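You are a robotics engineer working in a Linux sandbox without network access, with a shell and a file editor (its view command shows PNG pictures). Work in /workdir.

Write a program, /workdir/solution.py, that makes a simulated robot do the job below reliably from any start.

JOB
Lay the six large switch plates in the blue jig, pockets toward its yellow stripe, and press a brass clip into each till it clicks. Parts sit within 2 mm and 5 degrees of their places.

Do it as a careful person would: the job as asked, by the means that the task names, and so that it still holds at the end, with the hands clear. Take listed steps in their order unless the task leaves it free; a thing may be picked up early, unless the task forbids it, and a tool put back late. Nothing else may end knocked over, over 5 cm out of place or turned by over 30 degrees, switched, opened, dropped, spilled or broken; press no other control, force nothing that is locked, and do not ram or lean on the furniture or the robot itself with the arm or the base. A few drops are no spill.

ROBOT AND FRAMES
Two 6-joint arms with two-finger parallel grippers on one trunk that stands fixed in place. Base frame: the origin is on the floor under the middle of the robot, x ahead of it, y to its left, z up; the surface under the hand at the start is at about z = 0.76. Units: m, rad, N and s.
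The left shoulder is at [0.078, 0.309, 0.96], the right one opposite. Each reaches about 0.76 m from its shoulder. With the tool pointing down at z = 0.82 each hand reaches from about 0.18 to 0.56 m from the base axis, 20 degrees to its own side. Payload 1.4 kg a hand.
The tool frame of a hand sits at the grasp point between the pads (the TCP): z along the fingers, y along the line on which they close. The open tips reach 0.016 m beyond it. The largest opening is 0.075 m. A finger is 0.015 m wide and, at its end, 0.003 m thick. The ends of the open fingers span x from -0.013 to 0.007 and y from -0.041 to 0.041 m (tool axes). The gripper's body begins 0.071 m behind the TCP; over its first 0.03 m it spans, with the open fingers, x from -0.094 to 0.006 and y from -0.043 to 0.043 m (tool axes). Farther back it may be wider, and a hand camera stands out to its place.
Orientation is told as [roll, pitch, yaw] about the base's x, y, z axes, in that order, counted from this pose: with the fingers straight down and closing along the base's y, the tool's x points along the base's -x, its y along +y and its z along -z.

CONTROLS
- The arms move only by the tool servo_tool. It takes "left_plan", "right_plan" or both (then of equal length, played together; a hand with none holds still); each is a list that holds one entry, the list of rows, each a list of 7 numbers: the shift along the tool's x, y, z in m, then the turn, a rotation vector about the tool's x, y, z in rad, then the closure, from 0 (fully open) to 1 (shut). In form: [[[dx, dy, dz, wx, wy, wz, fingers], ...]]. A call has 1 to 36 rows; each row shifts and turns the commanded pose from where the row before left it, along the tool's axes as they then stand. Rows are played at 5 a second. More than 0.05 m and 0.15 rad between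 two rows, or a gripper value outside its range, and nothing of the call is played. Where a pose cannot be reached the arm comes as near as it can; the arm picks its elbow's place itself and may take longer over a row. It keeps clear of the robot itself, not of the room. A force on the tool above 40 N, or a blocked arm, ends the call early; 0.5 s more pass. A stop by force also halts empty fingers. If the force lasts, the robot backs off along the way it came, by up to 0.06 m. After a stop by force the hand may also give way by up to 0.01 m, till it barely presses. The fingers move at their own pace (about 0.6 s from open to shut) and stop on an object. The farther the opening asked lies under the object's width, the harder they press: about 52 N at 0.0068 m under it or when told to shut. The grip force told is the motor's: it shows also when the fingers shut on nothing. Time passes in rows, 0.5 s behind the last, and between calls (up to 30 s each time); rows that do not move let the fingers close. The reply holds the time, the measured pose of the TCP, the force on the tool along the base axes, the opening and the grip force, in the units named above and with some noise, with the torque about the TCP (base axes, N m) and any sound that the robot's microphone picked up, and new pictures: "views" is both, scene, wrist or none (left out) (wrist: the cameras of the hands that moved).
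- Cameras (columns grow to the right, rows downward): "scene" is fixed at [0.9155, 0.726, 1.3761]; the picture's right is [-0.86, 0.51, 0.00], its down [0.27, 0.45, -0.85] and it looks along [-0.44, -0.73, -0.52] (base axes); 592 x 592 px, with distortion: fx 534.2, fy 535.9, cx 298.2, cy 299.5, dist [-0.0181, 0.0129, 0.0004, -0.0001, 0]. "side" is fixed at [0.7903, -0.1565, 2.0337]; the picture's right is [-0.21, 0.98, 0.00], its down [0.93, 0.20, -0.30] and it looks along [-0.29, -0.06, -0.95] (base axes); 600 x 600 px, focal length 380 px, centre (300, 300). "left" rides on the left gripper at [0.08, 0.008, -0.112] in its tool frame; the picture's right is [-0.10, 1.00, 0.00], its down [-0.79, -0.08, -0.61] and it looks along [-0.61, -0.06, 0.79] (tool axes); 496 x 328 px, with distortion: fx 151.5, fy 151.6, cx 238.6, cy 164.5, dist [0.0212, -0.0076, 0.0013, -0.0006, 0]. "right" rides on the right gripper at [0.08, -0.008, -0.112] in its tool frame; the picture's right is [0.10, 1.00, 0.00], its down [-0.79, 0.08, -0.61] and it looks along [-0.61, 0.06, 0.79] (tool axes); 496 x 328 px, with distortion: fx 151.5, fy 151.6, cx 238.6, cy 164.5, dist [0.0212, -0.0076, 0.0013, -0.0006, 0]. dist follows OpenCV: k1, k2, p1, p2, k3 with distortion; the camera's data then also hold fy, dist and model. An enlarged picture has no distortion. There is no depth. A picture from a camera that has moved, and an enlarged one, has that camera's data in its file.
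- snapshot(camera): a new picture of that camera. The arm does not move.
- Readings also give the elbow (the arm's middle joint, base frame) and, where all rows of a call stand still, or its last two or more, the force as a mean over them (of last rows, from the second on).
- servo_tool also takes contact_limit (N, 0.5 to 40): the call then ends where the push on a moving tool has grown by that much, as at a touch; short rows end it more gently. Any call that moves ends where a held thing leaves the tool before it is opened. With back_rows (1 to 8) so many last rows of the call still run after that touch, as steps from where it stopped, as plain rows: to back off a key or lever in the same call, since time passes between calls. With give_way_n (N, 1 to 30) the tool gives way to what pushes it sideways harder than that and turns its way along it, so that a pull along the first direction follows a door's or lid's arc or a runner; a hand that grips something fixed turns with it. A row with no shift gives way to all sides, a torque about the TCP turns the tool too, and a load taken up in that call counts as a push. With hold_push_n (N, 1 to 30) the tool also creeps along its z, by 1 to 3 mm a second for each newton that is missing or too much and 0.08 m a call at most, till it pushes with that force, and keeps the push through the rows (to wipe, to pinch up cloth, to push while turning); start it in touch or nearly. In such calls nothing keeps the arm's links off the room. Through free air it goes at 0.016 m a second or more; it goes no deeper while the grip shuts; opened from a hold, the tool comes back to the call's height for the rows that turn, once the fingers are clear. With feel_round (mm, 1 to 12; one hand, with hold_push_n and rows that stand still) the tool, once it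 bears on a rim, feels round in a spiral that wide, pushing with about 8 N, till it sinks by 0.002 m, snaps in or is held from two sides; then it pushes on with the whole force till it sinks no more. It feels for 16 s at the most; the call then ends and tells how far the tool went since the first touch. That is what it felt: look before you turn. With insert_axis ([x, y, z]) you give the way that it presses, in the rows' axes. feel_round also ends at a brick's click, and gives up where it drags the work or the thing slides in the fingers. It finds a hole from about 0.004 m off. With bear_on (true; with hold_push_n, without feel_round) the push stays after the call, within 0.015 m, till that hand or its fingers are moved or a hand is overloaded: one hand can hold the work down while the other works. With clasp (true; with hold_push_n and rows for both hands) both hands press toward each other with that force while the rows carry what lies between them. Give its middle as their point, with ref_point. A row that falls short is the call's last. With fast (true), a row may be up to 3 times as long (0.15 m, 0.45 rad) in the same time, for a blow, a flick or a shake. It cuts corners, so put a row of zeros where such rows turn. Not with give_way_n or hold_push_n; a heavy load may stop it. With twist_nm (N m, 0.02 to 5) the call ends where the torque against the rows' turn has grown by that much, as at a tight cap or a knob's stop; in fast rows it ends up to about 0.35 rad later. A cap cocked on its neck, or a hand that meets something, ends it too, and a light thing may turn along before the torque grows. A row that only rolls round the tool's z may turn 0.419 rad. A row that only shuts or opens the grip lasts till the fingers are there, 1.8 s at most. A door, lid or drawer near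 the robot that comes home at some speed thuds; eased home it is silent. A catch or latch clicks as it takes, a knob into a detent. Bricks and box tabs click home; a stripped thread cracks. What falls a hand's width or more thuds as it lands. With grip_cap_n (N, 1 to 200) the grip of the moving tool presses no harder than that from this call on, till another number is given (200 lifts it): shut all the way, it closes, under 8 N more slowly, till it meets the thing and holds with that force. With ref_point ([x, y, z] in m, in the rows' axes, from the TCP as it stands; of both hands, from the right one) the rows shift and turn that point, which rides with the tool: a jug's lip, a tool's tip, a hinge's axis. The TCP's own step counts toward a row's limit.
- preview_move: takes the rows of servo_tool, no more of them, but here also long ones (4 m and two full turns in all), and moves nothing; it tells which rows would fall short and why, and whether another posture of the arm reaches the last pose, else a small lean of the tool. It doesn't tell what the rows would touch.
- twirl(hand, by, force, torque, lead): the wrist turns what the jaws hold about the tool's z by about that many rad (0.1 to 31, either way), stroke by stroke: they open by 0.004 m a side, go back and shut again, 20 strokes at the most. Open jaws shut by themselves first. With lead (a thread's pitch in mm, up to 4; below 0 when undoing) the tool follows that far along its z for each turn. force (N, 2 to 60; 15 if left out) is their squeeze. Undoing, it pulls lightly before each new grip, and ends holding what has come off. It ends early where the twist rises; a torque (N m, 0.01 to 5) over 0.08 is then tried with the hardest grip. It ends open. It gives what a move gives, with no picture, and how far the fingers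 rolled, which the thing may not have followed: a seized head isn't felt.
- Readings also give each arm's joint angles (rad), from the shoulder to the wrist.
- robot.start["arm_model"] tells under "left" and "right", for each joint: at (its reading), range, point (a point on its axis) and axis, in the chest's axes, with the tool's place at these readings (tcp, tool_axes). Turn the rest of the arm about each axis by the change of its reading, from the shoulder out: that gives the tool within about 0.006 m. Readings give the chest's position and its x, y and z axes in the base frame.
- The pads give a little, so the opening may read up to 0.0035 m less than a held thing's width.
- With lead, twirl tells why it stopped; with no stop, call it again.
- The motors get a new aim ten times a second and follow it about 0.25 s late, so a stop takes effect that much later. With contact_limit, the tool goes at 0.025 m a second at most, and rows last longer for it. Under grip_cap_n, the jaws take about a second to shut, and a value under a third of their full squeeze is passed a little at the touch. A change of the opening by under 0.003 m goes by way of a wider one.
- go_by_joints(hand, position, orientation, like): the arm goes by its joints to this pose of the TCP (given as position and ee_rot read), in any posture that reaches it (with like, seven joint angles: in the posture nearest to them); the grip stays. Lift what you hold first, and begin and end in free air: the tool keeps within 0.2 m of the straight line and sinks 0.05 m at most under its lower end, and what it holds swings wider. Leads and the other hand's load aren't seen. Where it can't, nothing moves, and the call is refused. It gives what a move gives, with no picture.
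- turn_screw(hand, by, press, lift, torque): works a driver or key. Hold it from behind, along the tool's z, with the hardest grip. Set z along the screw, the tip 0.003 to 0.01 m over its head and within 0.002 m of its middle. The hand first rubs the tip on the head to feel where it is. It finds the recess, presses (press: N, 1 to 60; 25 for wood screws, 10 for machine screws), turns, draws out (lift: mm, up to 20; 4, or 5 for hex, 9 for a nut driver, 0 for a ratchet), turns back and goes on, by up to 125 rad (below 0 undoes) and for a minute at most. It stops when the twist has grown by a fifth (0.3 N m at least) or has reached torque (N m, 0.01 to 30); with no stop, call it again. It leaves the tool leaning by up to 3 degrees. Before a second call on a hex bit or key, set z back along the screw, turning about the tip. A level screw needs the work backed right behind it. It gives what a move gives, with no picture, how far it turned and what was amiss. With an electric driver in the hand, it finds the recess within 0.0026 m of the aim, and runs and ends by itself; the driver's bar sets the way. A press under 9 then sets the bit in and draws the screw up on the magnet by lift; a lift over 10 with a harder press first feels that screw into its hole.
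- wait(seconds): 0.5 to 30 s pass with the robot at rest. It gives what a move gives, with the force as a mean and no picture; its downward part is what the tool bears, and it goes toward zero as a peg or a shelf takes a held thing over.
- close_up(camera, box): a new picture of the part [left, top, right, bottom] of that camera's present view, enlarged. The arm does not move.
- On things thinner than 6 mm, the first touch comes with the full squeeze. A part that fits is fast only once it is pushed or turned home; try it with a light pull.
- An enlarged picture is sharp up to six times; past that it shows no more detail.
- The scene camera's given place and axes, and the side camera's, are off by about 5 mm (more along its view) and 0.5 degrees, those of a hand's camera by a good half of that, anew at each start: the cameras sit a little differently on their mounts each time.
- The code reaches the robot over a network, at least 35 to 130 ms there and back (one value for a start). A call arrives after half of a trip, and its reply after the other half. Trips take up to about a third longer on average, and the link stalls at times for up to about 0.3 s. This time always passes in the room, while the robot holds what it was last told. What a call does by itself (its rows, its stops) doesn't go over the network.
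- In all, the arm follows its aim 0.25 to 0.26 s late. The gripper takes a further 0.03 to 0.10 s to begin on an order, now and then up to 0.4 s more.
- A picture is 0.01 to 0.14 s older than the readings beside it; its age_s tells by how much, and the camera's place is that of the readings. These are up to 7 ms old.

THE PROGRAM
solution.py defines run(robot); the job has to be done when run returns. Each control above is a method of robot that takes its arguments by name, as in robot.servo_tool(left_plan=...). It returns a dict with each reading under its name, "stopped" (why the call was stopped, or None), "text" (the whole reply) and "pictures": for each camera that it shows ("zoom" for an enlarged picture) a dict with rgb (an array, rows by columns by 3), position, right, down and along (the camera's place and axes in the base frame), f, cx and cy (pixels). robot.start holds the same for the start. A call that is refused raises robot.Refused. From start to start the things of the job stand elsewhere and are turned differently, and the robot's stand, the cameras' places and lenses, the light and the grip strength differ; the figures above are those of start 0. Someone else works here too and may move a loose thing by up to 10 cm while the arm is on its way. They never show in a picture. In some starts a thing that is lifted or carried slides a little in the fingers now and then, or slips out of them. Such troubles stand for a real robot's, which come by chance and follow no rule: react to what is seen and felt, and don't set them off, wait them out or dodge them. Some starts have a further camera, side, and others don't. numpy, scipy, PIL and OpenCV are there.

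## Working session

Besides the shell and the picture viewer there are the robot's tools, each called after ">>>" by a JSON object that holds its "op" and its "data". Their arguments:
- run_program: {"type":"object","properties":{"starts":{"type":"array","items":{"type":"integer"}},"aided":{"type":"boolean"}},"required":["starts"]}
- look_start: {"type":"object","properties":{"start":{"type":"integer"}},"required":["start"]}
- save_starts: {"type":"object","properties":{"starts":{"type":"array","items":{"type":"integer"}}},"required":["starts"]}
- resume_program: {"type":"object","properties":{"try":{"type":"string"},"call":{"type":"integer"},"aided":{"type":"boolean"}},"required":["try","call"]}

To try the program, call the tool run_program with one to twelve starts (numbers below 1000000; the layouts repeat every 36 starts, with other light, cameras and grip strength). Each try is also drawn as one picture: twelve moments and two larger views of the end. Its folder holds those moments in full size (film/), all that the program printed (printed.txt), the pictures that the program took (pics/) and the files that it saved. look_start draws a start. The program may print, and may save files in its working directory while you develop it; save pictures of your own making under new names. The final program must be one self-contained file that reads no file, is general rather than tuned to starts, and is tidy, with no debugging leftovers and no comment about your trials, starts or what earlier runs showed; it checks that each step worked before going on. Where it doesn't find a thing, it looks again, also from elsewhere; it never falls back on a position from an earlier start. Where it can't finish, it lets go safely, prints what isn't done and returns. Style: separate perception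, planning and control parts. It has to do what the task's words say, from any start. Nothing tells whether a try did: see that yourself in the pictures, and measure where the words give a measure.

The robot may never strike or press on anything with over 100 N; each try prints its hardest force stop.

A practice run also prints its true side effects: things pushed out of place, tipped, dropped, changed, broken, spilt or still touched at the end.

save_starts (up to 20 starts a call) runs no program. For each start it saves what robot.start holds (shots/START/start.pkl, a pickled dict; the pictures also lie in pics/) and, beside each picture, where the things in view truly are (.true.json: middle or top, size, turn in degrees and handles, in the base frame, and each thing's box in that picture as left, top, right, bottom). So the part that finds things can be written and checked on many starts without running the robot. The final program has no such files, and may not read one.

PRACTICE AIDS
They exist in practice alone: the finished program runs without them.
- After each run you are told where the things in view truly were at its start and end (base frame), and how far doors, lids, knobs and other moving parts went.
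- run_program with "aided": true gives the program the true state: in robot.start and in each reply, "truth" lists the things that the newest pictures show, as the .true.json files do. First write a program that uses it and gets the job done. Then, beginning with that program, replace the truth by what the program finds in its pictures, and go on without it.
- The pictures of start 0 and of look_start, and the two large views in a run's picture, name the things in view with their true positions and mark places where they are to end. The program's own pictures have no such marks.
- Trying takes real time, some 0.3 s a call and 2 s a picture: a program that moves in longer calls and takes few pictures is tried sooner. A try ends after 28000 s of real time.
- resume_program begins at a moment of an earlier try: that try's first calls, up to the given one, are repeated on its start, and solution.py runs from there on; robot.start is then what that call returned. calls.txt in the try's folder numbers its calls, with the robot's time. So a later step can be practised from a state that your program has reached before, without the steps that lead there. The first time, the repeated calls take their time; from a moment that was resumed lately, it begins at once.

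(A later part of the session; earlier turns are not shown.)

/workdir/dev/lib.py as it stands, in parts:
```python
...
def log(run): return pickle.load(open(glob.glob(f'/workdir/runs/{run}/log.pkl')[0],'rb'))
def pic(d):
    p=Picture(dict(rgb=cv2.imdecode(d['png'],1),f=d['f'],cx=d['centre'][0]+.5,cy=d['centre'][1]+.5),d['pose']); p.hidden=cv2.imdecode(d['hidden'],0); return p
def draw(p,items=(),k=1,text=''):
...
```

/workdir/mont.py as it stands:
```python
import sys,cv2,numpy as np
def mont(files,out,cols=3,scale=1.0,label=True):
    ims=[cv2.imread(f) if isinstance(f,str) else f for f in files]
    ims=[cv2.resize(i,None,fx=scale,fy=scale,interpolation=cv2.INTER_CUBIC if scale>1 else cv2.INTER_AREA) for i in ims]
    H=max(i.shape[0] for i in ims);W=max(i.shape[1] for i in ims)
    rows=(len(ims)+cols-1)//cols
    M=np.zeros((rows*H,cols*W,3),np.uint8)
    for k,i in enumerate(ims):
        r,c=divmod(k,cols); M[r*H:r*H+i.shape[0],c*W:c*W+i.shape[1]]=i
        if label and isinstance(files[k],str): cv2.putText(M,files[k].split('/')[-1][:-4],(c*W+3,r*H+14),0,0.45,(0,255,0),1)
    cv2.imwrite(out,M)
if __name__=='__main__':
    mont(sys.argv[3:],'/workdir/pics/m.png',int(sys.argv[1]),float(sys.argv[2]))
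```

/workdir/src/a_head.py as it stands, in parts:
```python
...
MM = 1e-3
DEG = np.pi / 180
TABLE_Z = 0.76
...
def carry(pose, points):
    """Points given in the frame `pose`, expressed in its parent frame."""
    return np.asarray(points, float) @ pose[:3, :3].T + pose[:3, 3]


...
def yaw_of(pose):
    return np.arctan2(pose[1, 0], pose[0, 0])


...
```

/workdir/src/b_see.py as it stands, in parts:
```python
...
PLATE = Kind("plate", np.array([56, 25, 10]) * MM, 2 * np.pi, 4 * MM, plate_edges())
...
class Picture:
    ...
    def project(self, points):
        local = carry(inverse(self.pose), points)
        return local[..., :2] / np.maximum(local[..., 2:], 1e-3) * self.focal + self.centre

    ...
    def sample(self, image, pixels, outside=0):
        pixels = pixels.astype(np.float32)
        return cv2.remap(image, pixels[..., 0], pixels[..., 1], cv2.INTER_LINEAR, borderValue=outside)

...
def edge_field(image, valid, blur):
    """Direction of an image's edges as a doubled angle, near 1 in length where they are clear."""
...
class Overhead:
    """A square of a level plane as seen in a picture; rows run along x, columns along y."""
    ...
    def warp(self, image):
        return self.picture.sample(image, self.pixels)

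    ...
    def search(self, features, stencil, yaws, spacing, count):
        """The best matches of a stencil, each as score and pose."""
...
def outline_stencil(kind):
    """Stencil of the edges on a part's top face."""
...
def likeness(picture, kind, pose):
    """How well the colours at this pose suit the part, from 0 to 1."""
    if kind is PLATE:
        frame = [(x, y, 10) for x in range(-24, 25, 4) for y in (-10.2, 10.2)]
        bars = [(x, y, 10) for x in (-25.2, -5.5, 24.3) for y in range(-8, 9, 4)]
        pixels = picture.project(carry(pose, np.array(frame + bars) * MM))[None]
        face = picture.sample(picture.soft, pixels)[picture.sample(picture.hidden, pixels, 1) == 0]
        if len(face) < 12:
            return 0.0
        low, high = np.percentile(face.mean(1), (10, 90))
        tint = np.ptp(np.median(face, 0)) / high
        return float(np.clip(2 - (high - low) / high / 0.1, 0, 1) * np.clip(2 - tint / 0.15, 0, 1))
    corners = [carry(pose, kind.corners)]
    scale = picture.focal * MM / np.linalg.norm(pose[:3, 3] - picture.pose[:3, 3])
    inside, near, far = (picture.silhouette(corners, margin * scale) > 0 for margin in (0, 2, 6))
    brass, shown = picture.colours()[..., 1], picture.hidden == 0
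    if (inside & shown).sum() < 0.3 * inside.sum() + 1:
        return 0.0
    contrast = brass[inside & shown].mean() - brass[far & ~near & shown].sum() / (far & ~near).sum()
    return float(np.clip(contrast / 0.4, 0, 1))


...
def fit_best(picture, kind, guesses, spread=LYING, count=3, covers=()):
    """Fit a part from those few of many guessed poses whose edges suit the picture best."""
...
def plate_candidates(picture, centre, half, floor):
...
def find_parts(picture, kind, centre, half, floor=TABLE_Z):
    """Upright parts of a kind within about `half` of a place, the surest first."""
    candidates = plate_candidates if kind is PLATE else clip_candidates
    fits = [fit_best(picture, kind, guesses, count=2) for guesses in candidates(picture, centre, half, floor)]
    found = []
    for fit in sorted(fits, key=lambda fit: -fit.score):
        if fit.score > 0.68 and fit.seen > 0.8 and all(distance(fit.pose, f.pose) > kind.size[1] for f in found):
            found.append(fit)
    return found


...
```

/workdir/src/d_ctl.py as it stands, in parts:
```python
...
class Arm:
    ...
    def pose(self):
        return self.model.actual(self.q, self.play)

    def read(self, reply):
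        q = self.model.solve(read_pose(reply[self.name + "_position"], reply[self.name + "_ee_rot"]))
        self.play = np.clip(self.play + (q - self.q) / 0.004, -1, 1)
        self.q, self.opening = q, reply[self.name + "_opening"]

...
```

```bash
cd /workdir && cat src/c_plan.py src/d_ctl.py
```

```text
# ======================================================================
# Planning
# ======================================================================

def park_joints(side):
    return np.array([0.75 * side, 0.1, 0.0, -0.15, 0.0, 0.0])


def view_pose(model, point, yaw, tilt, span, angle=18 * DEG, roll=0.0):
    """Tool pose whose camera is `span` from a point and sees it `angle` off the tool's z.

    The fingertips are 30 degrees off; points at smaller angles are clear of them.
    """
    rotation = hand_rotation(yaw, tilt, roll)
    sight = rotation @ (-np.sin(angle), 0, np.cos(angle))
    return make_pose(np.asarray(point) - span * sight - rotation @ model.mount[:3, 3], rotation)


def lowest_point(model, tool):
    """Height above the table of the fingertips or the camera, whichever is lower."""
    tip, camera = carry(tool, [(0, 0, TIP_Z), model.mount[:3, 3]])[:, 2]
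    return min(tip, camera - 0.02) - TABLE_Z


def plan_view(model, point, span, tilt=0.0, turn=0.0, roll=0.0, angle=18 * DEG, clearance=0.04):
    """A pose that views the point much as asked and that the arm reaches, or None."""
    for more_span, more_tilt in itertools.product((0, 0.04, 0.08, 0.14, 0.2), np.arange(0, 45, 5) * DEG):
        if tilt + more_tilt < 42 * DEG:
            pose = view_pose(model, point, model.bearing(point) + turn, tilt + more_tilt, span + more_span, angle, roll)
            out = np.hypot(*(pose[:2, 3] - model.base[:2]))
            if model.slack(pose) > 0.05 and lowest_point(model, pose) > clearance and out > 0.2 and pose[0, 3] > 0.24:
                return pose
    return None


def plan_lift(model, pose, height):
    """The pose `height` higher, drawn in toward the shoulder as far as the arm needs."""
    inward = rot_z(model.bearing(pose[:3, 3])) @ (-1, 0, 0)
    options = [make_pose(inward * pull) @ raised(pose, height) for pull in np.arange(0, 0.1, 0.002)]
    return next((option for option in options if model.slack(option) > 0), max(options, key=model.slack))


@dataclass(eq=False)
class Part:
    """A loose part where it was last seen, and the grasps that failed on it."""
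    kind: Kind
    pose: np.ndarray
    failed: list = field(default_factory=list)


@dataclass
class Grasp:
    """A way to hold a part: the hand faces `quarter` right angles from the part's x axis."""
    kind: Kind
    quarter: int
    tilt: float
    ahead: float
    gap: float = 5 * MM

    @property
    def width(self):
        return self.kind.size[1 - self.quarter % 2]

    @property
    def hold(self):
        """The tool's pose in the part's frame, with the fingertips clear of the seat's rim."""
        upright = 1 - self.tilt / (45 * DEG)
        height = 3.5 * MM + upright * (self.kind.seat_depth - 2.5 * MM)
        corner = rot_z(self.quarter * np.pi / 2) @ (self.ahead - upright * TIP_FRONT, 0, height)
        rotation = hand_rotation(self.quarter * np.pi / 2, self.tilt)
        return make_pose(corner - rotation @ (TIP_FRONT, 0, TIP_Z), rotation)

    def finger_room(self, pose, obstacles):
        """How far the opened fingers stay from the obstacles, with the part at this pose."""
        rim = [(self.ahead + x, side * (self.width / 2 + y), 0) for side in (-1, 1)
               for x in (-8 * MM, 0, 11 * MM) for y in (0, self.gap + 4 * MM)]
        return room(carry(pose @ make_pose(rotation=rot_z(self.quarter * np.pi / 2)), rim), obstacles)


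def room(points, obstacles):
    """Least level distance of points from boxes, each a pose and a size; below 0 inside."""
    gaps = [(np.abs(carry(inverse(pose), points)[..., :2]) - size[:2] / 2).max(-1).min() for pose, size in obstacles]
    return min(gaps, default=1.0)


def backed_off(tool, length):
    return nudged(tool, (0, 0, -length, 0, 0, 0))


HOVER = 0.018


def reaches(model, tool):
    return model.slack(tool) > 0.02 and model.slack(backed_off(tool, HOVER)) > 0


def plan_grasps(model, part, obstacles):
    """For each side of the part, the cost and the best grasp that this arm can make."""
    options = []
    for quarter in range(4):
        length = part.kind.size[quarter % 2]
        choices = []
        for ahead, gap in itertools.product(np.array([0, -1, 1, -2, 2]) * length / 7, (5 * MM, 3 * MM, 2 * MM)):
            grasps = (Grasp(part.kind, quarter, tilt, ahead, gap) for tilt in np.arange(0, 49, 3) * DEG)
            spare = Grasp(part.kind, quarter, 0, ahead, gap).finger_room(part.pose, obstacles)
            grasp = next((g for g in grasps if reaches(model, part.pose @ g.hold)), None)
            if grasp:
                cost = (grasp.tilt / 0.3) ** 2 + (grasp.tilt > 0) + abs(ahead) / length * 6 + (5 * MM - gap) / (3 * MM)
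                cost += 0.5 * (quarter % 2) + max(2 * MM - spare, 0) / (0.5 * MM)
                choices.append((cost + 3 * part.failed.count((model.side, quarter)), grasp))
                if cost < 1:
                    break
        if choices:
            options.append(min(choices, key=lambda choice: choice[0]))
    return options


def squared(held, quarter):
    """A part's pose in the tool frame once the closing fingers have centred and squared it."""
    across = held[:3, 1 - quarter % 2]
    turn = Rotation.from_rotvec(np.cross(across * np.sign(across[1]), (0, 1, 0))).as_matrix()
    return make_pose(held[:3, 3] * (1, 0, 1), turn @ held[:3, :3])


def plan_carry(model, start, goal, height):
    """Tool poses that lift a held part, take it across level, and end `height` over the goal."""
    turns = [model.motors(pose) for pose in (start, goal)]
    sweep = (turns[1] - turns[0]) @ (1, 0, 0, 0, 0, 1)
    sweep += wrapped(np.arctan2(*goal[1::-1, 1]) - np.arctan2(*start[1::-1, 1]) - sweep)
    unturned = make_pose(goal[:3, 3], rot_z(-sweep) @ goal[:3, :3])
    rest = Rotation.from_matrix(unturned[:3, :3] @ start[:3, :3].T).as_rotvec()
    count = int(max(distance(start, goal) / 0.022, abs(sweep) / 0.12)) + 1
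    way = []
    for share in np.linspace(0, 1, count + 1):
        place = start[:3, 3] + share * (goal[:3, 3] - start[:3, 3])
        rotation = rot_z(share * sweep) @ Rotation.from_rotvec(share * rest).as_matrix() @ start[:3, :3]
        way.append(plan_lift(model, make_pose((*place[:2], goal[2, 3]), rotation), height))
    return way


# ======================================================================
# Control of one arm
# ======================================================================

def read_pose(position, angles):
    return make_pose(position, Rotation.from_euler("xyz", angles).as_matrix() @ POINTING_DOWN)


def camera_pose(shot):
    axes = np.column_stack([shot["right"], shot["down"], shot["along"]])
    return make_pose(shot["position"], Rotation.from_matrix(axes).as_matrix())


def between(a, b, step, turn):
    """Poses on the straight way from a to b, ending with b."""
    change = step_between(a, b)
    count = int(np.ceil(max(np.linalg.norm(change[:3]) / step, np.linalg.norm(change[3:]) / turn, 1e-6)))
    return [nudged(a, change * (i + 1) / count) for i in range(count)]


class Arm:
    """One arm with its hand and camera.  Poses are actual ones unless called nominal."""

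    # How far friction makes each joint trail its aim, and the lead that gets it to take a small step.
    LAG = np.array([3.7, 15.5, 10.0, 10.0, 9.5, 6.8]) * 1e-3
    BREAKAWAY = np.array([4.5, 17.0, 9.0, 8.0, 8.0, 5.8]) * 1e-3
    MOST_ROWS = 36

    def __init__(self, robot, name):
        self.robot, self.name = robot, name
        self.side = 1 if name == "left" else -1
        self.lens = robot.start["pictures"][name]
        self.aim = read_pose(robot.start[name + "_position"], robot.start[name + "_ee_rot"])
        self.model = ArmModel(self.side, inverse(self.aim) @ camera_pose(self.lens))
        self.q, self.play = self.model.solve(self.aim), np.zeros(6)
        self.opening, self.closure = robot.start[name + "_opening"], 0.0
        self.mount_doubt = 8 * MM

    @property
    def pose(self):
        return self.model.actual(self.q, self.play)

    def read(self, reply):
        q = self.model.solve(read_pose(reply[self.name + "_position"], reply[self.name + "_ee_rot"]))
        self.play = np.clip(self.play + (q - self.q) / 0.004, -1, 1)
        self.q, self.opening = q, reply[self.name + "_opening"]

    def look(self, points, margin=0.0):
        """An enlarged picture that shows these points with some margin round them."""
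        camera = self.pose @ self.model.mount
        local = carry(inverse(camera), points)
        depth = np.maximum(local[:, 2:], 0.02)
        pixels = local[:, :2] / depth * self.lens["f"] + (self.lens["cx"], self.lens["cy"])
        border = margin / depth * self.lens["f"]
        frame = np.array(self.lens["rgb"].shape[1::-1], float)
        low, high = (pixels - border).min(0).clip(0, frame), (pixels + border).max(0).clip(0, frame)
        size = frame * np.clip(((high - low) / frame).max(), 1 / 6, 0.9)
        corner = np.clip((low + high - size) / 2, 0, frame - size)
        shot = self.robot.close_up(camera=self.name, box=[*map(float, corner), *map(float, corner + size)])
        picture = Picture(shot["pictures"]["zoom"], camera)
        picture.hide_hand(self.pose, self.opening, self.mount_doubt)
        return picture

    def play_rows(self, aims, rest=0, **options):
        """Send the motors through nominal poses, then rest for some rows; gives the last reply."""
        steps, last = [], self.aim
        for aim in aims:
            for pose in between(last, aim, 0.048, 0.145):
                steps.append(step_between(last, pose))
                last = pose
        rows = [[*map(float, step), float(self.closure)] for step in steps + [np.zeros(6)] * rest]
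        for first in range(0, len(rows), self.MOST_ROWS):
            options[self.name + "_plan"] = [rows[first:first + self.MOST_ROWS]]
            reply = self.robot.servo_tool(**options)
            self.read(reply)
            if reply["stopped"] or "out of reach" in reply["text"]:
                self.aim = self.model.nominal(self.q)
                raise Setback(f"the {self.name} arm stopped: {reply['stopped'] or 'out of reach'}")
        self.aim = last
        return reply

    def follow(self, joints, rest=1, **options):
        """Go through these motor angles, aiming ahead of each joint by its lag."""
        aims, at = [], self.q
        for q in joints:
            aims.append(self.model.nominal(q + self.LAG * np.clip((q - at) / 0.003, -1, 1)))
            at = np.clip(at, q - 0.003, q + 0.003)
        return self.play_rows(aims, rest, **options)

    def swing(self, q):
        """Go by the joints, for long moves high above the table."""
        count = int(np.abs(q - self.q) @ (12, 12, 9, 7, 7, 6)) + 1
        self.follow([self.q + (q - self.q) * (i + 1) / count for i in range(count)])

    def travel(self, *poses, step=0.03, rest=1):
        """Go along straight lines through these poses."""
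        way, last = [], self.pose
        for pose in poses:
            way += between(last, pose, step, 0.12)
            last = pose
        self.follow([self.model.motors(pose) for pose in way], rest)

    def set_opening(self, opening, rest=2):
        self.closure = float(np.clip(1 - opening / FULL_OPENING, 0, 1))
        self.play_rows([], rest)

    def settle(self, target, tolerance, tries=8):
        """Work the sticking joints until the fingertips are within `tolerance` of the target.

        The tolerance is six numbers: along the base axes and about them.
        """
        tip = make_pose((0, 0, TIP_Z))
        push = np.ones(6)
        for attempt in range(tries + 1):
            miss = self.miss(self.pose @ tip, target @ tip) / tolerance
            if np.abs(miss).max() < 1 or attempt == tries:
                break
            here = self.model.actual(self.q) @ tip
            jacobian = np.column_stack([self.miss(here, self.model.actual(self.q + 1e-4 * axis) @ tip) / 1e-4
                                        for axis in np.eye(6)]) / np.asarray(tolerance)[:, None]
            change = self.fewest_joints(jacobian, miss)
            before = self.q
            self.play_rows([self.model.nominal(self.q + change + self.BREAKAWAY * np.sign(change) * push)], rest=1)
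            stuck = (change != 0) & (np.abs(self.q - before) < 0.001)
            push = np.where(stuck, push + 0.2, 1.0)
            DBG('settle', name=self.name, change=change, moved=self.q - before, miss=miss * tolerance, push=push)
        return np.abs(miss).max()

    @staticmethod
    def miss(pose, target):
        return np.r_[target[:3, 3] - pose[:3, 3], Rotation.from_matrix(target[:3, :3] @ pose[:3, :3].T).as_rotvec()]

    def fewest_joints(self, jacobian, miss):
        """The joint change that best removes the miss, given that every joint moved adds scatter."""
        scatter = ((jacobian * np.array([2, 4, 3.5, 3, 2.5, 2.5]) * 1e-3) ** 2).sum(0)
        best, best_cost = np.zeros(6), np.inf
        for chosen in itertools.product((False, True), repeat=6):
            chosen = np.array(chosen)
            if chosen.any():
                change = np.zeros(6)
                change[chosen] = np.linalg.lstsq(jacobian[:, chosen], miss, rcond=None)[0]
                cost = ((miss - jacobian @ change) ** 2).sum() + 0.3 * scatter[chosen].sum()
                if cost < best_cost:
                    best, best_cost = change, cost
        return best
```

```bash
cd /workdir && cat src/e_job.py src/x2.py src/z_debug.py dev/lib.py build.py
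```

```text
# ======================================================================
# The job
# ======================================================================

class Job:
    # Views for calibration: place along the jig toward the arm's side, span, tilt, turn, roll.
    CALIBRATION_VIEWS = ((0.04, 0.30, 0, 0.5, 0.0), (0.05, 0.25, 0, -0.6, 0.15), (0.0, 0.26, 0.5, 0.0, 0.0),
                         (-0.08, 0.25, 0.6, 0.3, 0.0), (-0.03, 0.24, 0.1, 0.9, -0.2), (0.05, 0.22, 0, 1.4, 0.0),
                         (0.06, 0.21, 0, 0.6, 0.0))

    def __init__(self, robot):
        self.robot = robot
        self.arms = [Arm(robot, "left"), Arm(robot, "right")]
        self.calibration = Calibration([arm.model for arm in self.arms])
        self.loose = []

    @property
    def jig(self):
        return self.calibration.jig

    def park(self, arm):
        if np.abs(arm.q - park_joints(arm.side)).max() > 0.1:
            self.rise(arm, 0.08)
            arm.swing(park_joints(arm.side))

    def use(self, arm):
        """Clear the work space for one arm."""
        for other in self.arms:
            if other is not arm:
                self.park(other)

    def rise(self, arm, clearance):
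        """Lift the hand, drawing it in where the arm is stretched."""
        lack = clearance - lowest_point(arm.model, arm.pose)
        if lack > 5 * MM:
            arm.travel(plan_lift(arm.model, arm.pose, lack), rest=0)

    def fly(self, arm, pose):
        """Take the empty hand to a pose above the things on the table."""
        self.use(arm)
        q = arm.model.motors(pose)
        for clearance in (0.035, 0.06, 0.09, 0.12):
            self.rise(arm, clearance)
            way = [arm.model.actual(arm.q + (q - arm.q) * share) for share in np.linspace(0.1, 0.9, 9)]
            if min(lowest_point(arm.model, step) for step in way) > 0.03:
                break
        arm.swing(q)

    def view_jig(self, arm):
        known = len(self.calibration.jig_views[arm.model]) > 2
        picture = arm.look(carry(self.jig, JIG_CORNERS), 0.015 if known else 0.05)
        fit = fit_jig(picture, self.jig, rough=True)
        DBG('jig', picture=picture, fit=fit, edges=jig_edges(SLOTS))
        if fit.score > 0.8 and fit.seen > 0.4:
            self.calibration.add_jig(arm.model, arm.q, arm.play, picture, fit.pose)
            self.calibration.solve([arm.model])

    def find_jig(self, arm):
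        for x, y in ((0.42, 0.0), (0.42, 0.12), (0.42, -0.12), (0.55, 0.0), (0.34, 0.0)):
            point = np.array([x, y, TABLE_Z])
            pose = plan_view(arm.model, point, 0.34, turn=0.3 * arm.side, clearance=0.12)
            if pose is not None:
                self.fly(arm, pose)
                picture = arm.look([point], 0.22)
                fit = find_jig(picture)
                DBG('findjig', picture=picture, fit=fit, edges=jig_edges(SLOTS))
                if fit:
                    self.calibration.add_jig(arm.model, arm.q, arm.play, picture, fit.pose)
                    return
        raise Setback("the jig is not to be seen")

    def view_fingertips(self, arm):
        """Look at the fingertips with the jig's blue face behind them."""
        for along, back in ((0.04, 0.008), (0.02, 0.0), (0.05, 0.016), (0.0, 0.008)):
            point = carry(self.jig, (-back, along * arm.side, 0))
            poses = [view_pose(arm.model, point, yaw_of(self.jig), tilt, 0.195, 30 * DEG) for tilt in (0, 0.15, 0.3)]
            self.fly(arm, next((pose for pose in poses if arm.model.slack(pose) > 0.02), poses[-1]))
            self.view_jig(arm)
            views = []
            for opening in (0.02, 0.062):
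                arm.set_opening(opening, rest=4)
                picture = arm.look(carry(arm.pose, fingertip_points(arm.opening)), 0.012)
                pixels = find_fingertips(picture, self.jig)
                DBG('tips', picture=picture, pixels=pixels, opening=arm.opening, name=arm.name)
                if pixels is not None:
                    views.append((arm.opening, picture, pixels))
            if len(views) == 2:
                for view in views:
                    self.calibration.add_tips(arm.model, *view)
                self.calibration.solve([arm.model])
                if np.abs(self.calibration.misses(arm.model, self.jig)[-2:]).max() < 4:
                    arm.mount_doubt = 0.4 * MM
                    return
                self.calibration.tip_views[arm.model].clear()
        raise Setback(f"the {arm.name} camera does not show its fingertips")

    def calibrate(self, arm):
        self.find_jig(arm)
        self.calibration.solve([arm.model])
        for number, (along, span, tilt, turn, roll) in enumerate(self.CALIBRATION_VIEWS):
            if number == 3:
                self.view_fingertips(arm)
            point = carry(self.jig, (0, along * arm.side, 0))
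            pose = plan_view(arm.model, point, span, tilt, turn * arm.side, roll * arm.side)
            if pose is not None:
                self.fly(arm, pose)
                self.view_jig(arm)

    def obstacles(self, but=None):
        return [(self.jig, JIG_SIZE)] + [(part.pose, part.kind.size) for part in self.loose if part is not but]

    def sight(self, arm, kind, pose, half=0.02):
        """Look closely at a place; gives the pose of the part that lies nearest to it."""
        view = plan_view(arm.model, pose[:3, 3], 0.21, angle=22 * DEG)
        self.fly(arm, view)
        picture = arm.look([pose[:3, 3]], half + kind.size[0] / 2)
        fits = find_parts(picture, kind, pose[:2, 3], half)
        DBG('sight', picture=picture, fits=[vars(f) for f in fits], kind=kind)
        return min((fit.pose for fit in fits), key=lambda found: distance(found, pose), default=None)

    def pick(self, arm, part, grasp):
        """Take a part off the table; gives its pose in the tool frame."""
        kind, hold = part.kind, grasp.hold
        arm.closure = 1 - (grasp.width + 2 * grasp.gap) / FULL_OPENING
        self.fly(arm, plan_lift(arm.model, backed_off(part.pose @ hold, HOVER), 0.025))
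        arm.travel(backed_off(part.pose @ hold, HOVER), step=0.012)
        picture = arm.look(carry(part.pose, kind.corners), 0.008)
        steps = np.arange(-3, 4) * MM
        fit = fit_best(picture, kind, around(part.pose, steps, steps, [0], [0], [0], (-0.06, 0, 0.06)), count=2)
        DBG('hover', picture=picture, fit=fit, kind=kind, was=part.pose)
        if fit.score < 0.55:
            raise Setback(f"the {kind.name} is not under the hand")
        part.pose = make_pose(fit.pose[:3, 3], rot_z(yaw_of(fit.pose)))
        tool = part.pose @ hold
        lateral = min(grasp.gap / 3, 1.5 * MM)
        arm.settle(backed_off(tool, HOVER), (lateral, lateral, 4 * MM, 0.03, 0.03, 0.02), 4)
        arm.travel(tool, step=0.006)
        if arm.settle(tool, (2 * MM, 2 * MM, 0.9 * MM, 0.02, 0.02, 0.03), 4) > 2.5:
            raise Setback(f"the fingers do not get down beside the {kind.name}")
        held = inverse(arm.pose) @ part.pose
        arm.set_opening(0, rest=3)
        DBG('grip', miss=arm.miss(arm.pose, tool), opening=arm.opening, width=grasp.width)
        if not -4.5 * MM < arm.opening - grasp.width < 1.5 * MM:
            raise Setback(f"the fingers did not close on the {kind.name}")
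        return squared(held, grasp.quarter)

    def view_held(self, arm, grasp, held, picture):
        """The held part's pose in the tool frame as a picture shows it."""
        kind, axis = grasp.kind, 1 - grasp.quarter % 2
        spread = np.array([2 * MM, 2 * MM, 1.5 * MM, 0.01, 0.01, 0.01])
        spread[axis], spread[3 + axis] = 0.4 * MM, 0.05
        fit = fit_part(picture, kind, arm.pose @ held, spread, 1 * MM)
        DBG('held', picture=picture, fit=fit, kind=kind, was=arm.pose @ held)
        return inverse(arm.pose) @ fit.pose

def resync(arm, pose):
    t = arm.model.nominal(arm.model.motors(pose))
    r = arm.robot.go_by_joints(hand=arm.name, position=t[:3, 3].tolist(), orientation=Rotation.from_matrix(t[:3, :3] @ POINTING_DOWN).as_euler('xyz').tolist()); arm.read(r); arm.aim = t
def body(robot):
    job = Job(robot); arm = job.arms[1]; job.calibrate(arm); m = arm.model
    print([round(float(abs(x).max()), 1) for x in job.calibration.misses(m, job.jig)])
    for t in STATE['truth']:
        if 'large' in t['name'] or 'brass' in t['name']:
            job.loose.append(Part(PLATE if 'large' in t['name'] else CLIP, make_pose((*t['centre'][:2], TABLE_Z), rot_z(t['yaw'] * DEG))))
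    rng = np.random.default_rng(0)
    seat = job.jig @ slot_pose(0)
    for kind in (PLATE, CLIP):
        opts = [(c + distance(p.pose, seat), i, p, g) for i, p in enumerate(job.loose) if p.kind is kind for c, g in plan_grasps(m, p, job.obstacles(p)) if reaches(m, seat @ g.hold)]
        if not opts: print('none'); return
        c, _, part, grasp = min(opts, key=lambda o: o[:2]); print(kind.name, 'q', grasp.quarter, 'tilt %.2f ahead %.3f' % (grasp.tilt, grasp.ahead), part.pose[:2, 3])
        found = job.sight(arm, kind, part.pose)
        if abs(wrapped(yaw_of(found) - yaw_of(part.pose))) > 2: found = found @ make_pose(rotation=rot_z(np.pi))
        part.pose = found
        held = job.pick(arm, part, grasp); job.loose.remove(part)
        arm.travel(*plan_carry(m, arm.pose, seat @ inverse(held), 0.024))
        def measure():
            nonlocal held, seat
            pic = arm.look(carry(seat, kind.corners), 0.035 if kind is PLATE else 0.02)
            held = job.view_held(arm, grasp, held, pic)
            cover = [carry(arm.pose @ held, kind.corners)]
            if kind is PLATE:
                fit = fit_edges(pic, jig_edges(SLOTS), job.jig, [1.5 * MM] * 3 + [0.005] * 3, (4, 2.5, 1.5, 1.2), covers=cover); seat = fit.pose @ slot_pose(0)
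                DBG('jig', picture=pic, fit=fit, edges=jig_edges(SLOTS))
            else:
                fit = fit_part(pic, PLATE, job.jig @ slot_pose(0), [1.5 * MM] * 3 + [0.005, 0.005, 0.015], covers=cover); seat = fit.pose @ CLIP_IN_PLATE
                DBG('hover', picture=pic, fit=fit, kind=PLATE)
            return step_between(seat, arm.pose @ held) * 1e3
        def depth(): return step_between(seat, arm.pose @ held)[2] * 1e3
        D = kind.seat_depth; out = []
        for trial in range(12):
            method = ('straight', 'tilt', 'feel')[trial % 3]
            def tool(x=0, y=0, z=0, rx=0, ry=0): return nudged(seat, (x, y, z, rx, ry, 0)) @ inverse(held)
            try:
                arm.travel(tool(z=D + 0.005), step=0.008); measure()
                off = np.zeros(2) if method == 'straight' else rng.choice([-1, 1], 2) * rng.uniform(0.8, 2, 2) * MM
                n = STATE['calls']
                if method == 'straight':
                    arm.settle(tool(z=D + 0.003), np.array([0.4, 0.4, 1.2, 12, 12, 5]) * 1e-3, 8); e0 = measure()
                    arm.travel(tool(z=-0.001), step=0.002); txt = ''
                elif method == 'feel':
                    arm.settle(tool(*off, z=D + 0.002), np.array([0.7, 0.7, 1.2, 12, 12, 6]) * 1e-3, 3); e0 = step_between(seat, arm.pose @ held) * 1e3
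                    r = arm.play_rows([], 3, hold_push_n=8, feel_round=4, insert_axis=[float(v) for v in arm.pose[:3, :3].T @ (0, 0, -1)]); txt = r['text'].split('\nt:')[0][:0] + ' '.join(l for l in r['text'].split('\n') if not l.startswith(('left', 'right', 'chest', 't:')))
                else:
                    rx, ry = (0.11, -0.055) if kind is PLATE else (0.14, -0.10)
                    hx, hy = kind.size[:2] / 2; lowc = np.array([-hx, -hy, 0])
                    def tl(x, y, z, s):
                        P = nudged(seat, (0, 0, 0, rx * s, ry * s, 0)); P[:3, 3] += carry(seat, lowc + (x + off[0], y + off[1], z)) - carry(P, lowc); return P @ inverse(held)
                    arm.travel(tl(3 * MM, 3 * MM, D + 2 * MM, 1), step=0.006); e0 = np.r_[off * 1e3, 0, 0, 0, 0]
                    arm.travel(tl(3 * MM, 3 * MM, D - 3.5 * MM, 1), tl(-4 * MM, -4 * MM, D - 3.5 * MM, 1), tl(-4 * MM, -4 * MM, D - 3.5 * MM, 0.5), tl(-4 * MM, -4 * MM, D - 4 * MM, 0), tl(-1 * MM, -1 * MM, -1 * MM, 0), step=0.002); txt = ''
                f = LOG[-1]['r'][arm.name + '_force']; snd = [l for l in LOG[-1]['r']['text'].split('\n') if 'sound' in l or 'click' in l]
                d = depth(); e1 = measure()
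                print(method[:2], STATE['calls'] - n, e0[[0, 1, 5]].round(1), '-> %.1f' % d, e1.round(1), np.round(f), snd or '', txt[:150])
                if snd: break
                arm.travel(raised(arm.pose, 0.009), step=0.004)
                if method == 'feel': resync(arm, raised(arm.pose, 0.004))
            except Setback as e: print(method, e); resync(arm, raised(arm.pose, 0.01))
        if not snd:
            arm.travel(tool(z=D + 0.005), step=0.008); measure(); arm.settle(tool(z=D + 0.002), np.array([0.4, 0.4, 1.2, 12, 12, 5]) * 1e-3, 8)
            for push in ((8,) if kind is PLATE else (8, 14, 20, 26, 30)):
                r = arm.play_rows([], 6, hold_push_n=push, **({'feel_round': 4} if push == 8 else {}))
                print(push, '%.1f' % depth(), r[arm.name + '_force'], [l[:150] for l in r['text'].split('\n') if not l.startswith(('left', 'right', 'chest', 't:'))])
        arm.set_opening(grasp.width + 0.007); arm.aim = m.nominal(arm.q); arm.travel(raised(arm.pose, 0.025), step=0.006); resync(arm, raised(arm.pose, 0.02))
        pic = arm.look(carry(seat, PLATE.corners), 0.02); fit = fit_part(pic, kind, seat); DBG('hover', picture=pic, fit=fit, kind=kind); print('left at', (step_between(seat, fit.pose) * 1e3).round(1), '%.2f' % fit.score)
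        seat = job.jig @ slot_pose(0) @ CLIP_IN_PLATE
run = guarded(body)


# ---- development harness (never part of the final file)
import pickle, traceback, time
np.set_printoptions(precision=3, suppress=True, linewidth=200)
LOG = []
STATE = dict(t=0.0, calls=0, truth=None)
def DBG(tag, **kw):
    e = dict(tag=tag, t=STATE['t'], call=STATE['calls'])
    for k, v in kw.items():
        if isinstance(v, Picture):
            v = dict(png=cv2.imencode('.jpg', v.rgb, [cv2.IMWRITE_JPEG_QUALITY, 97])[1], f=v.focal, centre=v.centre, pose=v.pose, hidden=cv2.imencode('.png', v.hidden)[1])
        elif isinstance(v, Fit): v = dict(vars(v))
        elif isinstance(v, Kind): v = v.name
        elif isinstance(v, np.ndarray): v = v.astype(np.float32) if v.size > 100 else v.copy()
        e[k] = v
    LOG.append(e)
class Proxy:
    def __init__(s, robot): s._r = robot; s.start = robot.start; s.Refused = robot.Refused; STATE['truth'] = robot.start.get('truth')
    def __getattr__(s, n):
        f = getattr(s._r, n)
        def g(**kw):
            r = f(**kw); STATE['calls'] += 1; STATE['t'] = r.get('t', STATE['t'])
            LOG.append(dict(tag='call', n=n, t=STATE['t'], call=STATE['calls'], kw=kw, r={k: v for k, v in r.items() if k != 'pictures'}))
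            return r
        return g
def guarded(body):
    def run(robot):
        t0 = time.process_time()
        try: body(Proxy(robot))
        except Exception: print(traceback.format_exc()[-900:])
        finally:
            pickle.dump(LOG, open('log.pkl', 'wb')); print('t %.0f calls %d cpu %.0f' % (STATE['t'], STATE['calls'], time.process_time() - t0))
    return run
if 'run' in globals(): run = guarded(run)
import sys,pickle,glob; sys.path.insert(0,'/workdir')
from mont import mont
for p in ['a_head','b_see','c_plan','d_ctl','e_job']: exec(open(f'/workdir/src/{p}.py').read())
np.set_printoptions(precision=3,suppress=True,linewidth=200)
def DBG(*a,**k): pass
def log(run): return pickle.load(open(glob.glob(f'/workdir/runs/{run}/log.pkl')[0],'rb'))
def pic(d):
    p=Picture(dict(rgb=cv2.imdecode(d['png'],1),f=d['f'],cx=d['centre'][0]+.5,cy=d['centre'][1]+.5),d['pose']); p.hidden=cv2.imdecode(d['hidden'],0); return p
def draw(p,items=(),k=1,text=''):
    im=cv2.resize(p.rgb[...,::-1],None,fx=k,fy=k,interpolation=cv2.INTER_CUBIC)
    cs,_=cv2.findContours(cv2.resize(p.hidden,None,fx=k,fy=k),cv2.RETR_LIST,cv2.CHAIN_APPROX_NONE); cv2.drawContours(im,cs,-1,(0,160,0),1)
    for edges,pose in items:
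        mid=(edges[:,:3]+edges[:,3:6])/2; s=carry(inverse(pose),p.pose[:3,3])-mid; sh=(s*edges[:,6:9]).sum(1)>edges[:,9]*np.linalg.norm(s,axis=1)
        for a,b in p.project(carry(pose,edges[sh,:6].reshape(-1,2,3))):
            cv2.line(im,tuple((((a*.7+b*.3+.5)*k-.5)*16).astype(int)),tuple((((a*.3+b*.7+.5)*k-.5)*16).astype(int)),(0,0,255),1,cv2.LINE_AA,4)
    cv2.putText(im,text,(4,14),0,0.45,(0,0,0),3);cv2.putText(im,text,(4,14),0,0.45,(0,255,255),1)
    return im
TR=pickle.load(open('/workdir/dev/truth.pkl','rb'))
import sys,re
parts=['a_head','b_see','c_plan','d_ctl','e_job']
src=''.join(open(f'/workdir/src/{p}.py').read() for p in parts)
if len(sys.argv)>1 and sys.argv[1]=='final':
    src=''.join(l for l in src.splitlines(True) if 'DBG(' not in l)
else:
    src+=open('/workdir/src/z_debug.py').read()
    for a in sys.argv[1:]: src+=open(f'/workdir/src/{a}.py').read()
open('/workdir/solution.py','w').write(src); compile(src,'s','exec')
```

```bash
cd /workdir && cat > /tmp/s1.py <<'E'
exec(open('dev/lib.py').read())
ims=[]
for r in ['011_start14','011_start25','011_start30']:
    L=log(r)
    for e in L:
        if e['tag']=='sight':
            p=pic(e['picture']); ims.append(draw(p,[],1,r))
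mont(ims,'pics/m.png',3,1)
E
python3 /tmp/s1.py; cat runs/011_start14/printed.txt | head -30
```

```text
[4.6, 2.2, 2.0, 1.7, 0.6, 1.2, 0.8, 1.4, 0.7, 1.3]
plate q 0 tilt 0.00 ahead 0.000 [ 0.506 -0.2  ]
Traceback (most recent call last):
  File "solution.py", line 1108, in run
    try: body(Proxy(robot))
         ~~~~^^^^^^^^^^^^^^
  File "solution.py", line 1131, in body
    if abs(wrapped(yaw_of(found) - yaw_of(part.pose))) > 2: found = found @ make_pose(rotation=rot_z(np.pi))
                   ~~~~~~^^^^^^^
  File "solution.py", line 78, in yaw_of
    return np.arctan2(pose[1, 0], pose[0, 0])
                      ~~~~^^^^^^
TypeError: 'NoneType' object is not subscriptable

t 53 calls 25 cpu 5
```

View /workdir/pics/m.png

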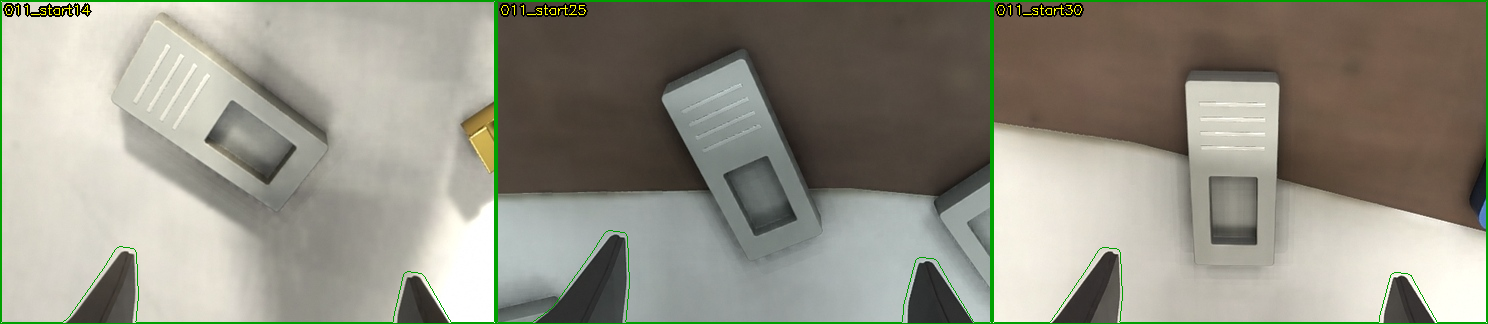

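```bash
cd /workdir && cat > /tmp/s1.py <<'E'
exec(open('dev/lib.py').read())
ims=[]
for r in ['011_start14','011_start25','011_start30']:
    L=log(r)
    for e in L:
        if e['tag']=='sight':
            p=pic(e['picture'])
            # centre of picture on table
            ray=p.pose[:3,:3]@np.r_[(np.array([248,164])-p.centre)/p.focal,1]; c=p.pose[:3,3]+ray*(TABLE_Z-p.pose[2,3])/ray[2]
            print(r,c,p.focal,p.pose[:3,3])
            overhead = Overhead(p, c[:2], 0.05, TABLE_Z + PLATE.size[2], 1 * MM)
            edges = edge_field(overhead.warp(p.soft), overhead.valid, 0.8)
            calm = np.clip(1.6 - 2 * cv2.blur(np.linalg.norm(edges, axis=2), (25, 25)), 0, 1)
            print([round(float(s),2) for s,_ in overhead.search(edges * calm[..., None], outline_stencil(PLATE), np.arange(0, 360, 5) * DEG, 0.012, 8)])
            fits=[fit_best(p,PLATE,g,count=2) for g in plate_candidates(p,c[:2],0.02,TABLE_Z)]
            print([(round(f.score,2),round(f.seen,2),round(likeness(p,PLATE,f.pose),2)) for f in fits])
            f=max(fits,key=lambda f:f.score); print(f.pose[:3,3], yaw_of(f.pose)/DEG)
            ims.append(draw(p,[(PLATE.edges,f.pose)],1,r))
mont(ims,'pics/m.png',3,1)
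E
python3 /tmp/s1.py
```

```text
011_start14 [ 0.507 -0.199  0.76 ] 684.1 [ 0.43  -0.216  0.955]
[0.42, 0.31, 0.17, 0.17, 0.16, 0.15, 0.14, 0.14]
[(np.float64(0.18), np.float64(1.0), 0.19), (np.float64(0.11), np.float64(1.0), 0.18), (np.float64(0.39), np.float64(0.76), 0.79), (np.float64(0.26), np.float64(1.0), 1.0), (np.float64(0.5), np.float64(0.7), 1.0)]
[ 0.486 -0.238  0.759] -106.82997264128169
011_start25 [ 0.431 -0.322  0.76 ] 686.8 [ 0.35  -0.315  0.954]
[0.44, 0.29, 0.27, 0.25, 0.18, 0.18, 0.17, 0.17]
[(np.float64(0.61), np.float64(1.0), 0.69), (np.float64(0.0), np.float64(1.0), 0.0), (np.float64(0.42), np.float64(1.0), 0.67), (np.float64(0.0), np.float64(0.92), 0.0), (np.float64(0.0), np.float64(1.0), 0.0), (np.float64(0.0), np.float64(0.81), 0.0), (np.float64(0.12), np.float64(0.86), 0.48), (np.float64(0.0), np.float64(0.96), 0.0)]
[ 0.429 -0.321  0.758] 26.348475908522808
011_start30 [ 0.442 -0.26   0.76 ] 677.2 [ 0.364 -0.268  0.952]
[0.45, 0.3, 0.29, 0.26, 0.2, 0.19, 0.19, 0.19]
[(np.float64(0.59), np.float64(1.0), 0.66), (np.float64(0.0), np.float64(1.0), 0.0), (np.float64(0.62), np.float64(1.0), 1.0), (np.float64(0.0), np.float64(1.0), 0.0), (np.float64(0.1), np.float64(1.0), 0.46), (np.float64(0.0), np.float64(1.0), 0.0), (np.float64(0.11), np.float64(1.0), 0.33), (np.float64(0.0), np.float64(0.81), 0.0)]
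[ 0.462 -0.258  0.76 ] -169.59916014407057
```

View /workdir/pics/m.png

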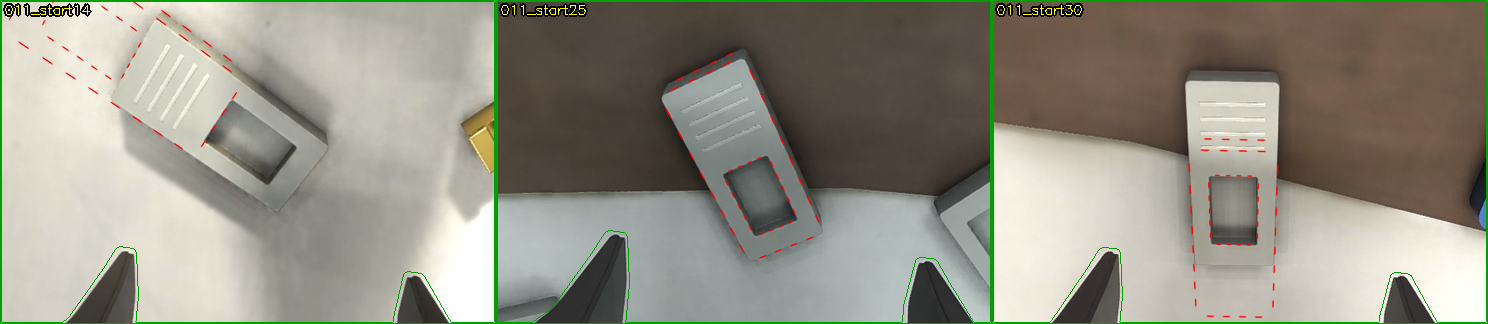

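```bash
cd /workdir && python3 - <<'E'
s=open('src/b_see.py').read()
old=s[s.index("        pixels = picture.project(carry(pose, np.array(frame + bars) * MM))[None]"):s.index("    corners = [carry(pose, kind.corners)]\n    scale")]
new='''        points = np.array(frame + bars) * MM
        pixels = picture.project(carry(pose, points))[None]
        shown = picture.sample(picture.hidden, pixels, 1)[0] == 0
        if shown.sum() < 12:
            return 0.0
        face = picture.sample(picture.soft, pixels)[0, shown]
        grey, plane = face.mean(1), points[shown]
        unevenness = grey - plane @ np.linalg.lstsq(plane, grey, rcond=None)[0]
        low, high = np.percentile(unevenness, (10, 90)) / grey.mean()
        tint = np.ptp(np.median(face, 0)) / grey.mean()
        return float(np.clip(2 - (high - low) / 0.08, 0, 1) * np.clip(2 - tint / 0.15, 0, 1))
'''
s=s.replace(old,new); open('src/b_see.py','w').write(s)
E
python3 /tmp/s1.py; cat /tmp/det.py; python3 /tmp/det.py 010_start8 010_start22 010_start35
```

```text
011_start14 [ 0.507 -0.199  0.76 ] 684.1 [ 0.43  -0.216  0.955]
[0.42, 0.31, 0.17, 0.17, 0.16, 0.15, 0.14, 0.14]
[(np.float64(0.79), np.float64(1.0), 0.82), (np.float64(0.28), np.float64(1.0), 0.44), (np.float64(0.26), np.float64(0.79), 0.55), (np.float64(0.26), np.float64(1.0), 0.99), (np.float64(0.5), np.float64(0.7), 1.0)]
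[ 0.495 -0.21   0.758] 72.08352544087528
011_start25 [ 0.431 -0.322  0.76 ] 686.8 [ 0.35  -0.315  0.954]
[0.44, 0.29, 0.27, 0.25, 0.18, 0.18, 0.17, 0.17]
[(np.float64(0.89), np.float64(1.0), 1.0), (np.float64(0.0), np.float64(1.0), 0.0), (np.float64(0.55), np.float64(1.0), 0.87), (np.float64(0.0), np.float64(0.92), 0.0), (np.float64(0.0), np.float64(1.0), 0.0), (np.float64(0.0), np.float64(0.81), 0.0), (np.float64(0.22), np.float64(0.86), 0.87), (np.float64(0.0), np.float64(0.96), 0.0)]
[ 0.429 -0.321  0.758] 26.348475908522808
011_start30 [ 0.442 -0.26   0.76 ] 677.2 [ 0.364 -0.268  0.952]
[0.45, 0.3, 0.29, 0.26, 0.2, 0.19, 0.19, 0.19]
[(np.float64(0.88), np.float64(1.0), 1.0), (np.float64(0.0), np.float64(1.0), 0.0), (np.float64(0.62), np.float64(1.0), 1.0), (np.float64(0.0), np.float64(1.0), 0.0), (np.float64(0.21), np.float64(1.0), 1.0), (np.float64(0.0), np.float64(1.0), 0.0), (np.float64(0.13), np.float64(1.0), 0.39), (np.float64(0.0), np.float64(0.81), 0.0)]
[ 0.444 -0.261  0.758] 10.674675877674089
exec(open('/workdir/dev/lib.py').read())
import time
JT=pickle.load(open('dev/jigtrue.pkl','rb'))
ims=[]; st={};t0=time.time();n=0
for run in sys.argv[1:]:
    L=log(run); s=int(run.split('start')[1])%36; e=[e for e in L if e['tag']=='cal'][0]; J=e['jig']
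    W=J@inverse(make_pose((*JT[s],0.772)))
    for e in L:
        if e['tag']=='survey':
            p=pic(e['picture']); out=[]; bad=0;n+=1
            for kind,nm in((PLATE,'large'),(CLIP,'brass')):
                tr=[W@make_pose((*t['centre'][:2],0.76),rot_z(t['yaw']*DEG)) for t in TR[s] if nm in t['name']]
                F=find_parts(p,kind,e['point'],0.14); D=st.setdefault(kind.name,dict(tp=[],fp=[],fn=[]))
                for f in F:
                    k=min(tr,key=lambda t:distance(t,f.pose)); ok=distance(k,f.pose)<0.006 and abs(wrapped(yaw_of(f.pose)-yaw_of(k),kind.period))<0.15
                    D['tp' if ok else 'fp'].append((round(f.score,2),round(f.seen,2))); out.append((kind.edges,f.pose)); bad|=not ok
                for k in tr:
                    m=p.silhouette([carry(k,kind.corners)],0)>0
                    if m.any() and not p.hidden[m].any() and abs(k[:2,3]-e['point'][:2]).max()<0.14 and all(distance(k,f.pose)>0.006 for f in F):
                        f=fit_part(p,kind,k); D['fn'].append((round(f.score,2),round(likeness(p,kind,f.pose),2))); bad=1; out.append((kind.edges,f.pose))
            if bad: ims.append(draw(p,out))
for k,D in st.items(): print(k,len(D['tp']),np.array(sorted(D['tp'])[:8]).tolist(),'fp',np.array(D['fp']).tolist(),'fn',np.array(D['fn']).tolist())
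print((time.time()-t0)/n,len(ims))
if ims: mont(ims[:12],'pics/m.png',3,1)
plate 31 [[0.79, 1.0], [0.85, 1.0], [0.86, 1.0], [0.87, 1.0], [0.88, 0.96], [0.88, 1.0], [0.88, 1.0], [0.88, 1.0]] fp [[0.68, 1.0]] fn []
clip 38 [[0.71, 0.83], [0.71, 1.0], [0.75, 1.0], [0.76, 1.0], [0.79, 1.0], [0.79, 1.0], [0.81, 1.0], [0.82, 1.0]] fp [[0.77, 0.93]] fn []
2.45918862024943 2
```

```bash
cd /workdir && sed -i 's/if fit.score > 0.68 and fit.seen > 0.8/if fit.score > 0.7 and fit.seen > 0.8/' src/b_see.py && python3 build.py x2
```

```text
(no output)
```

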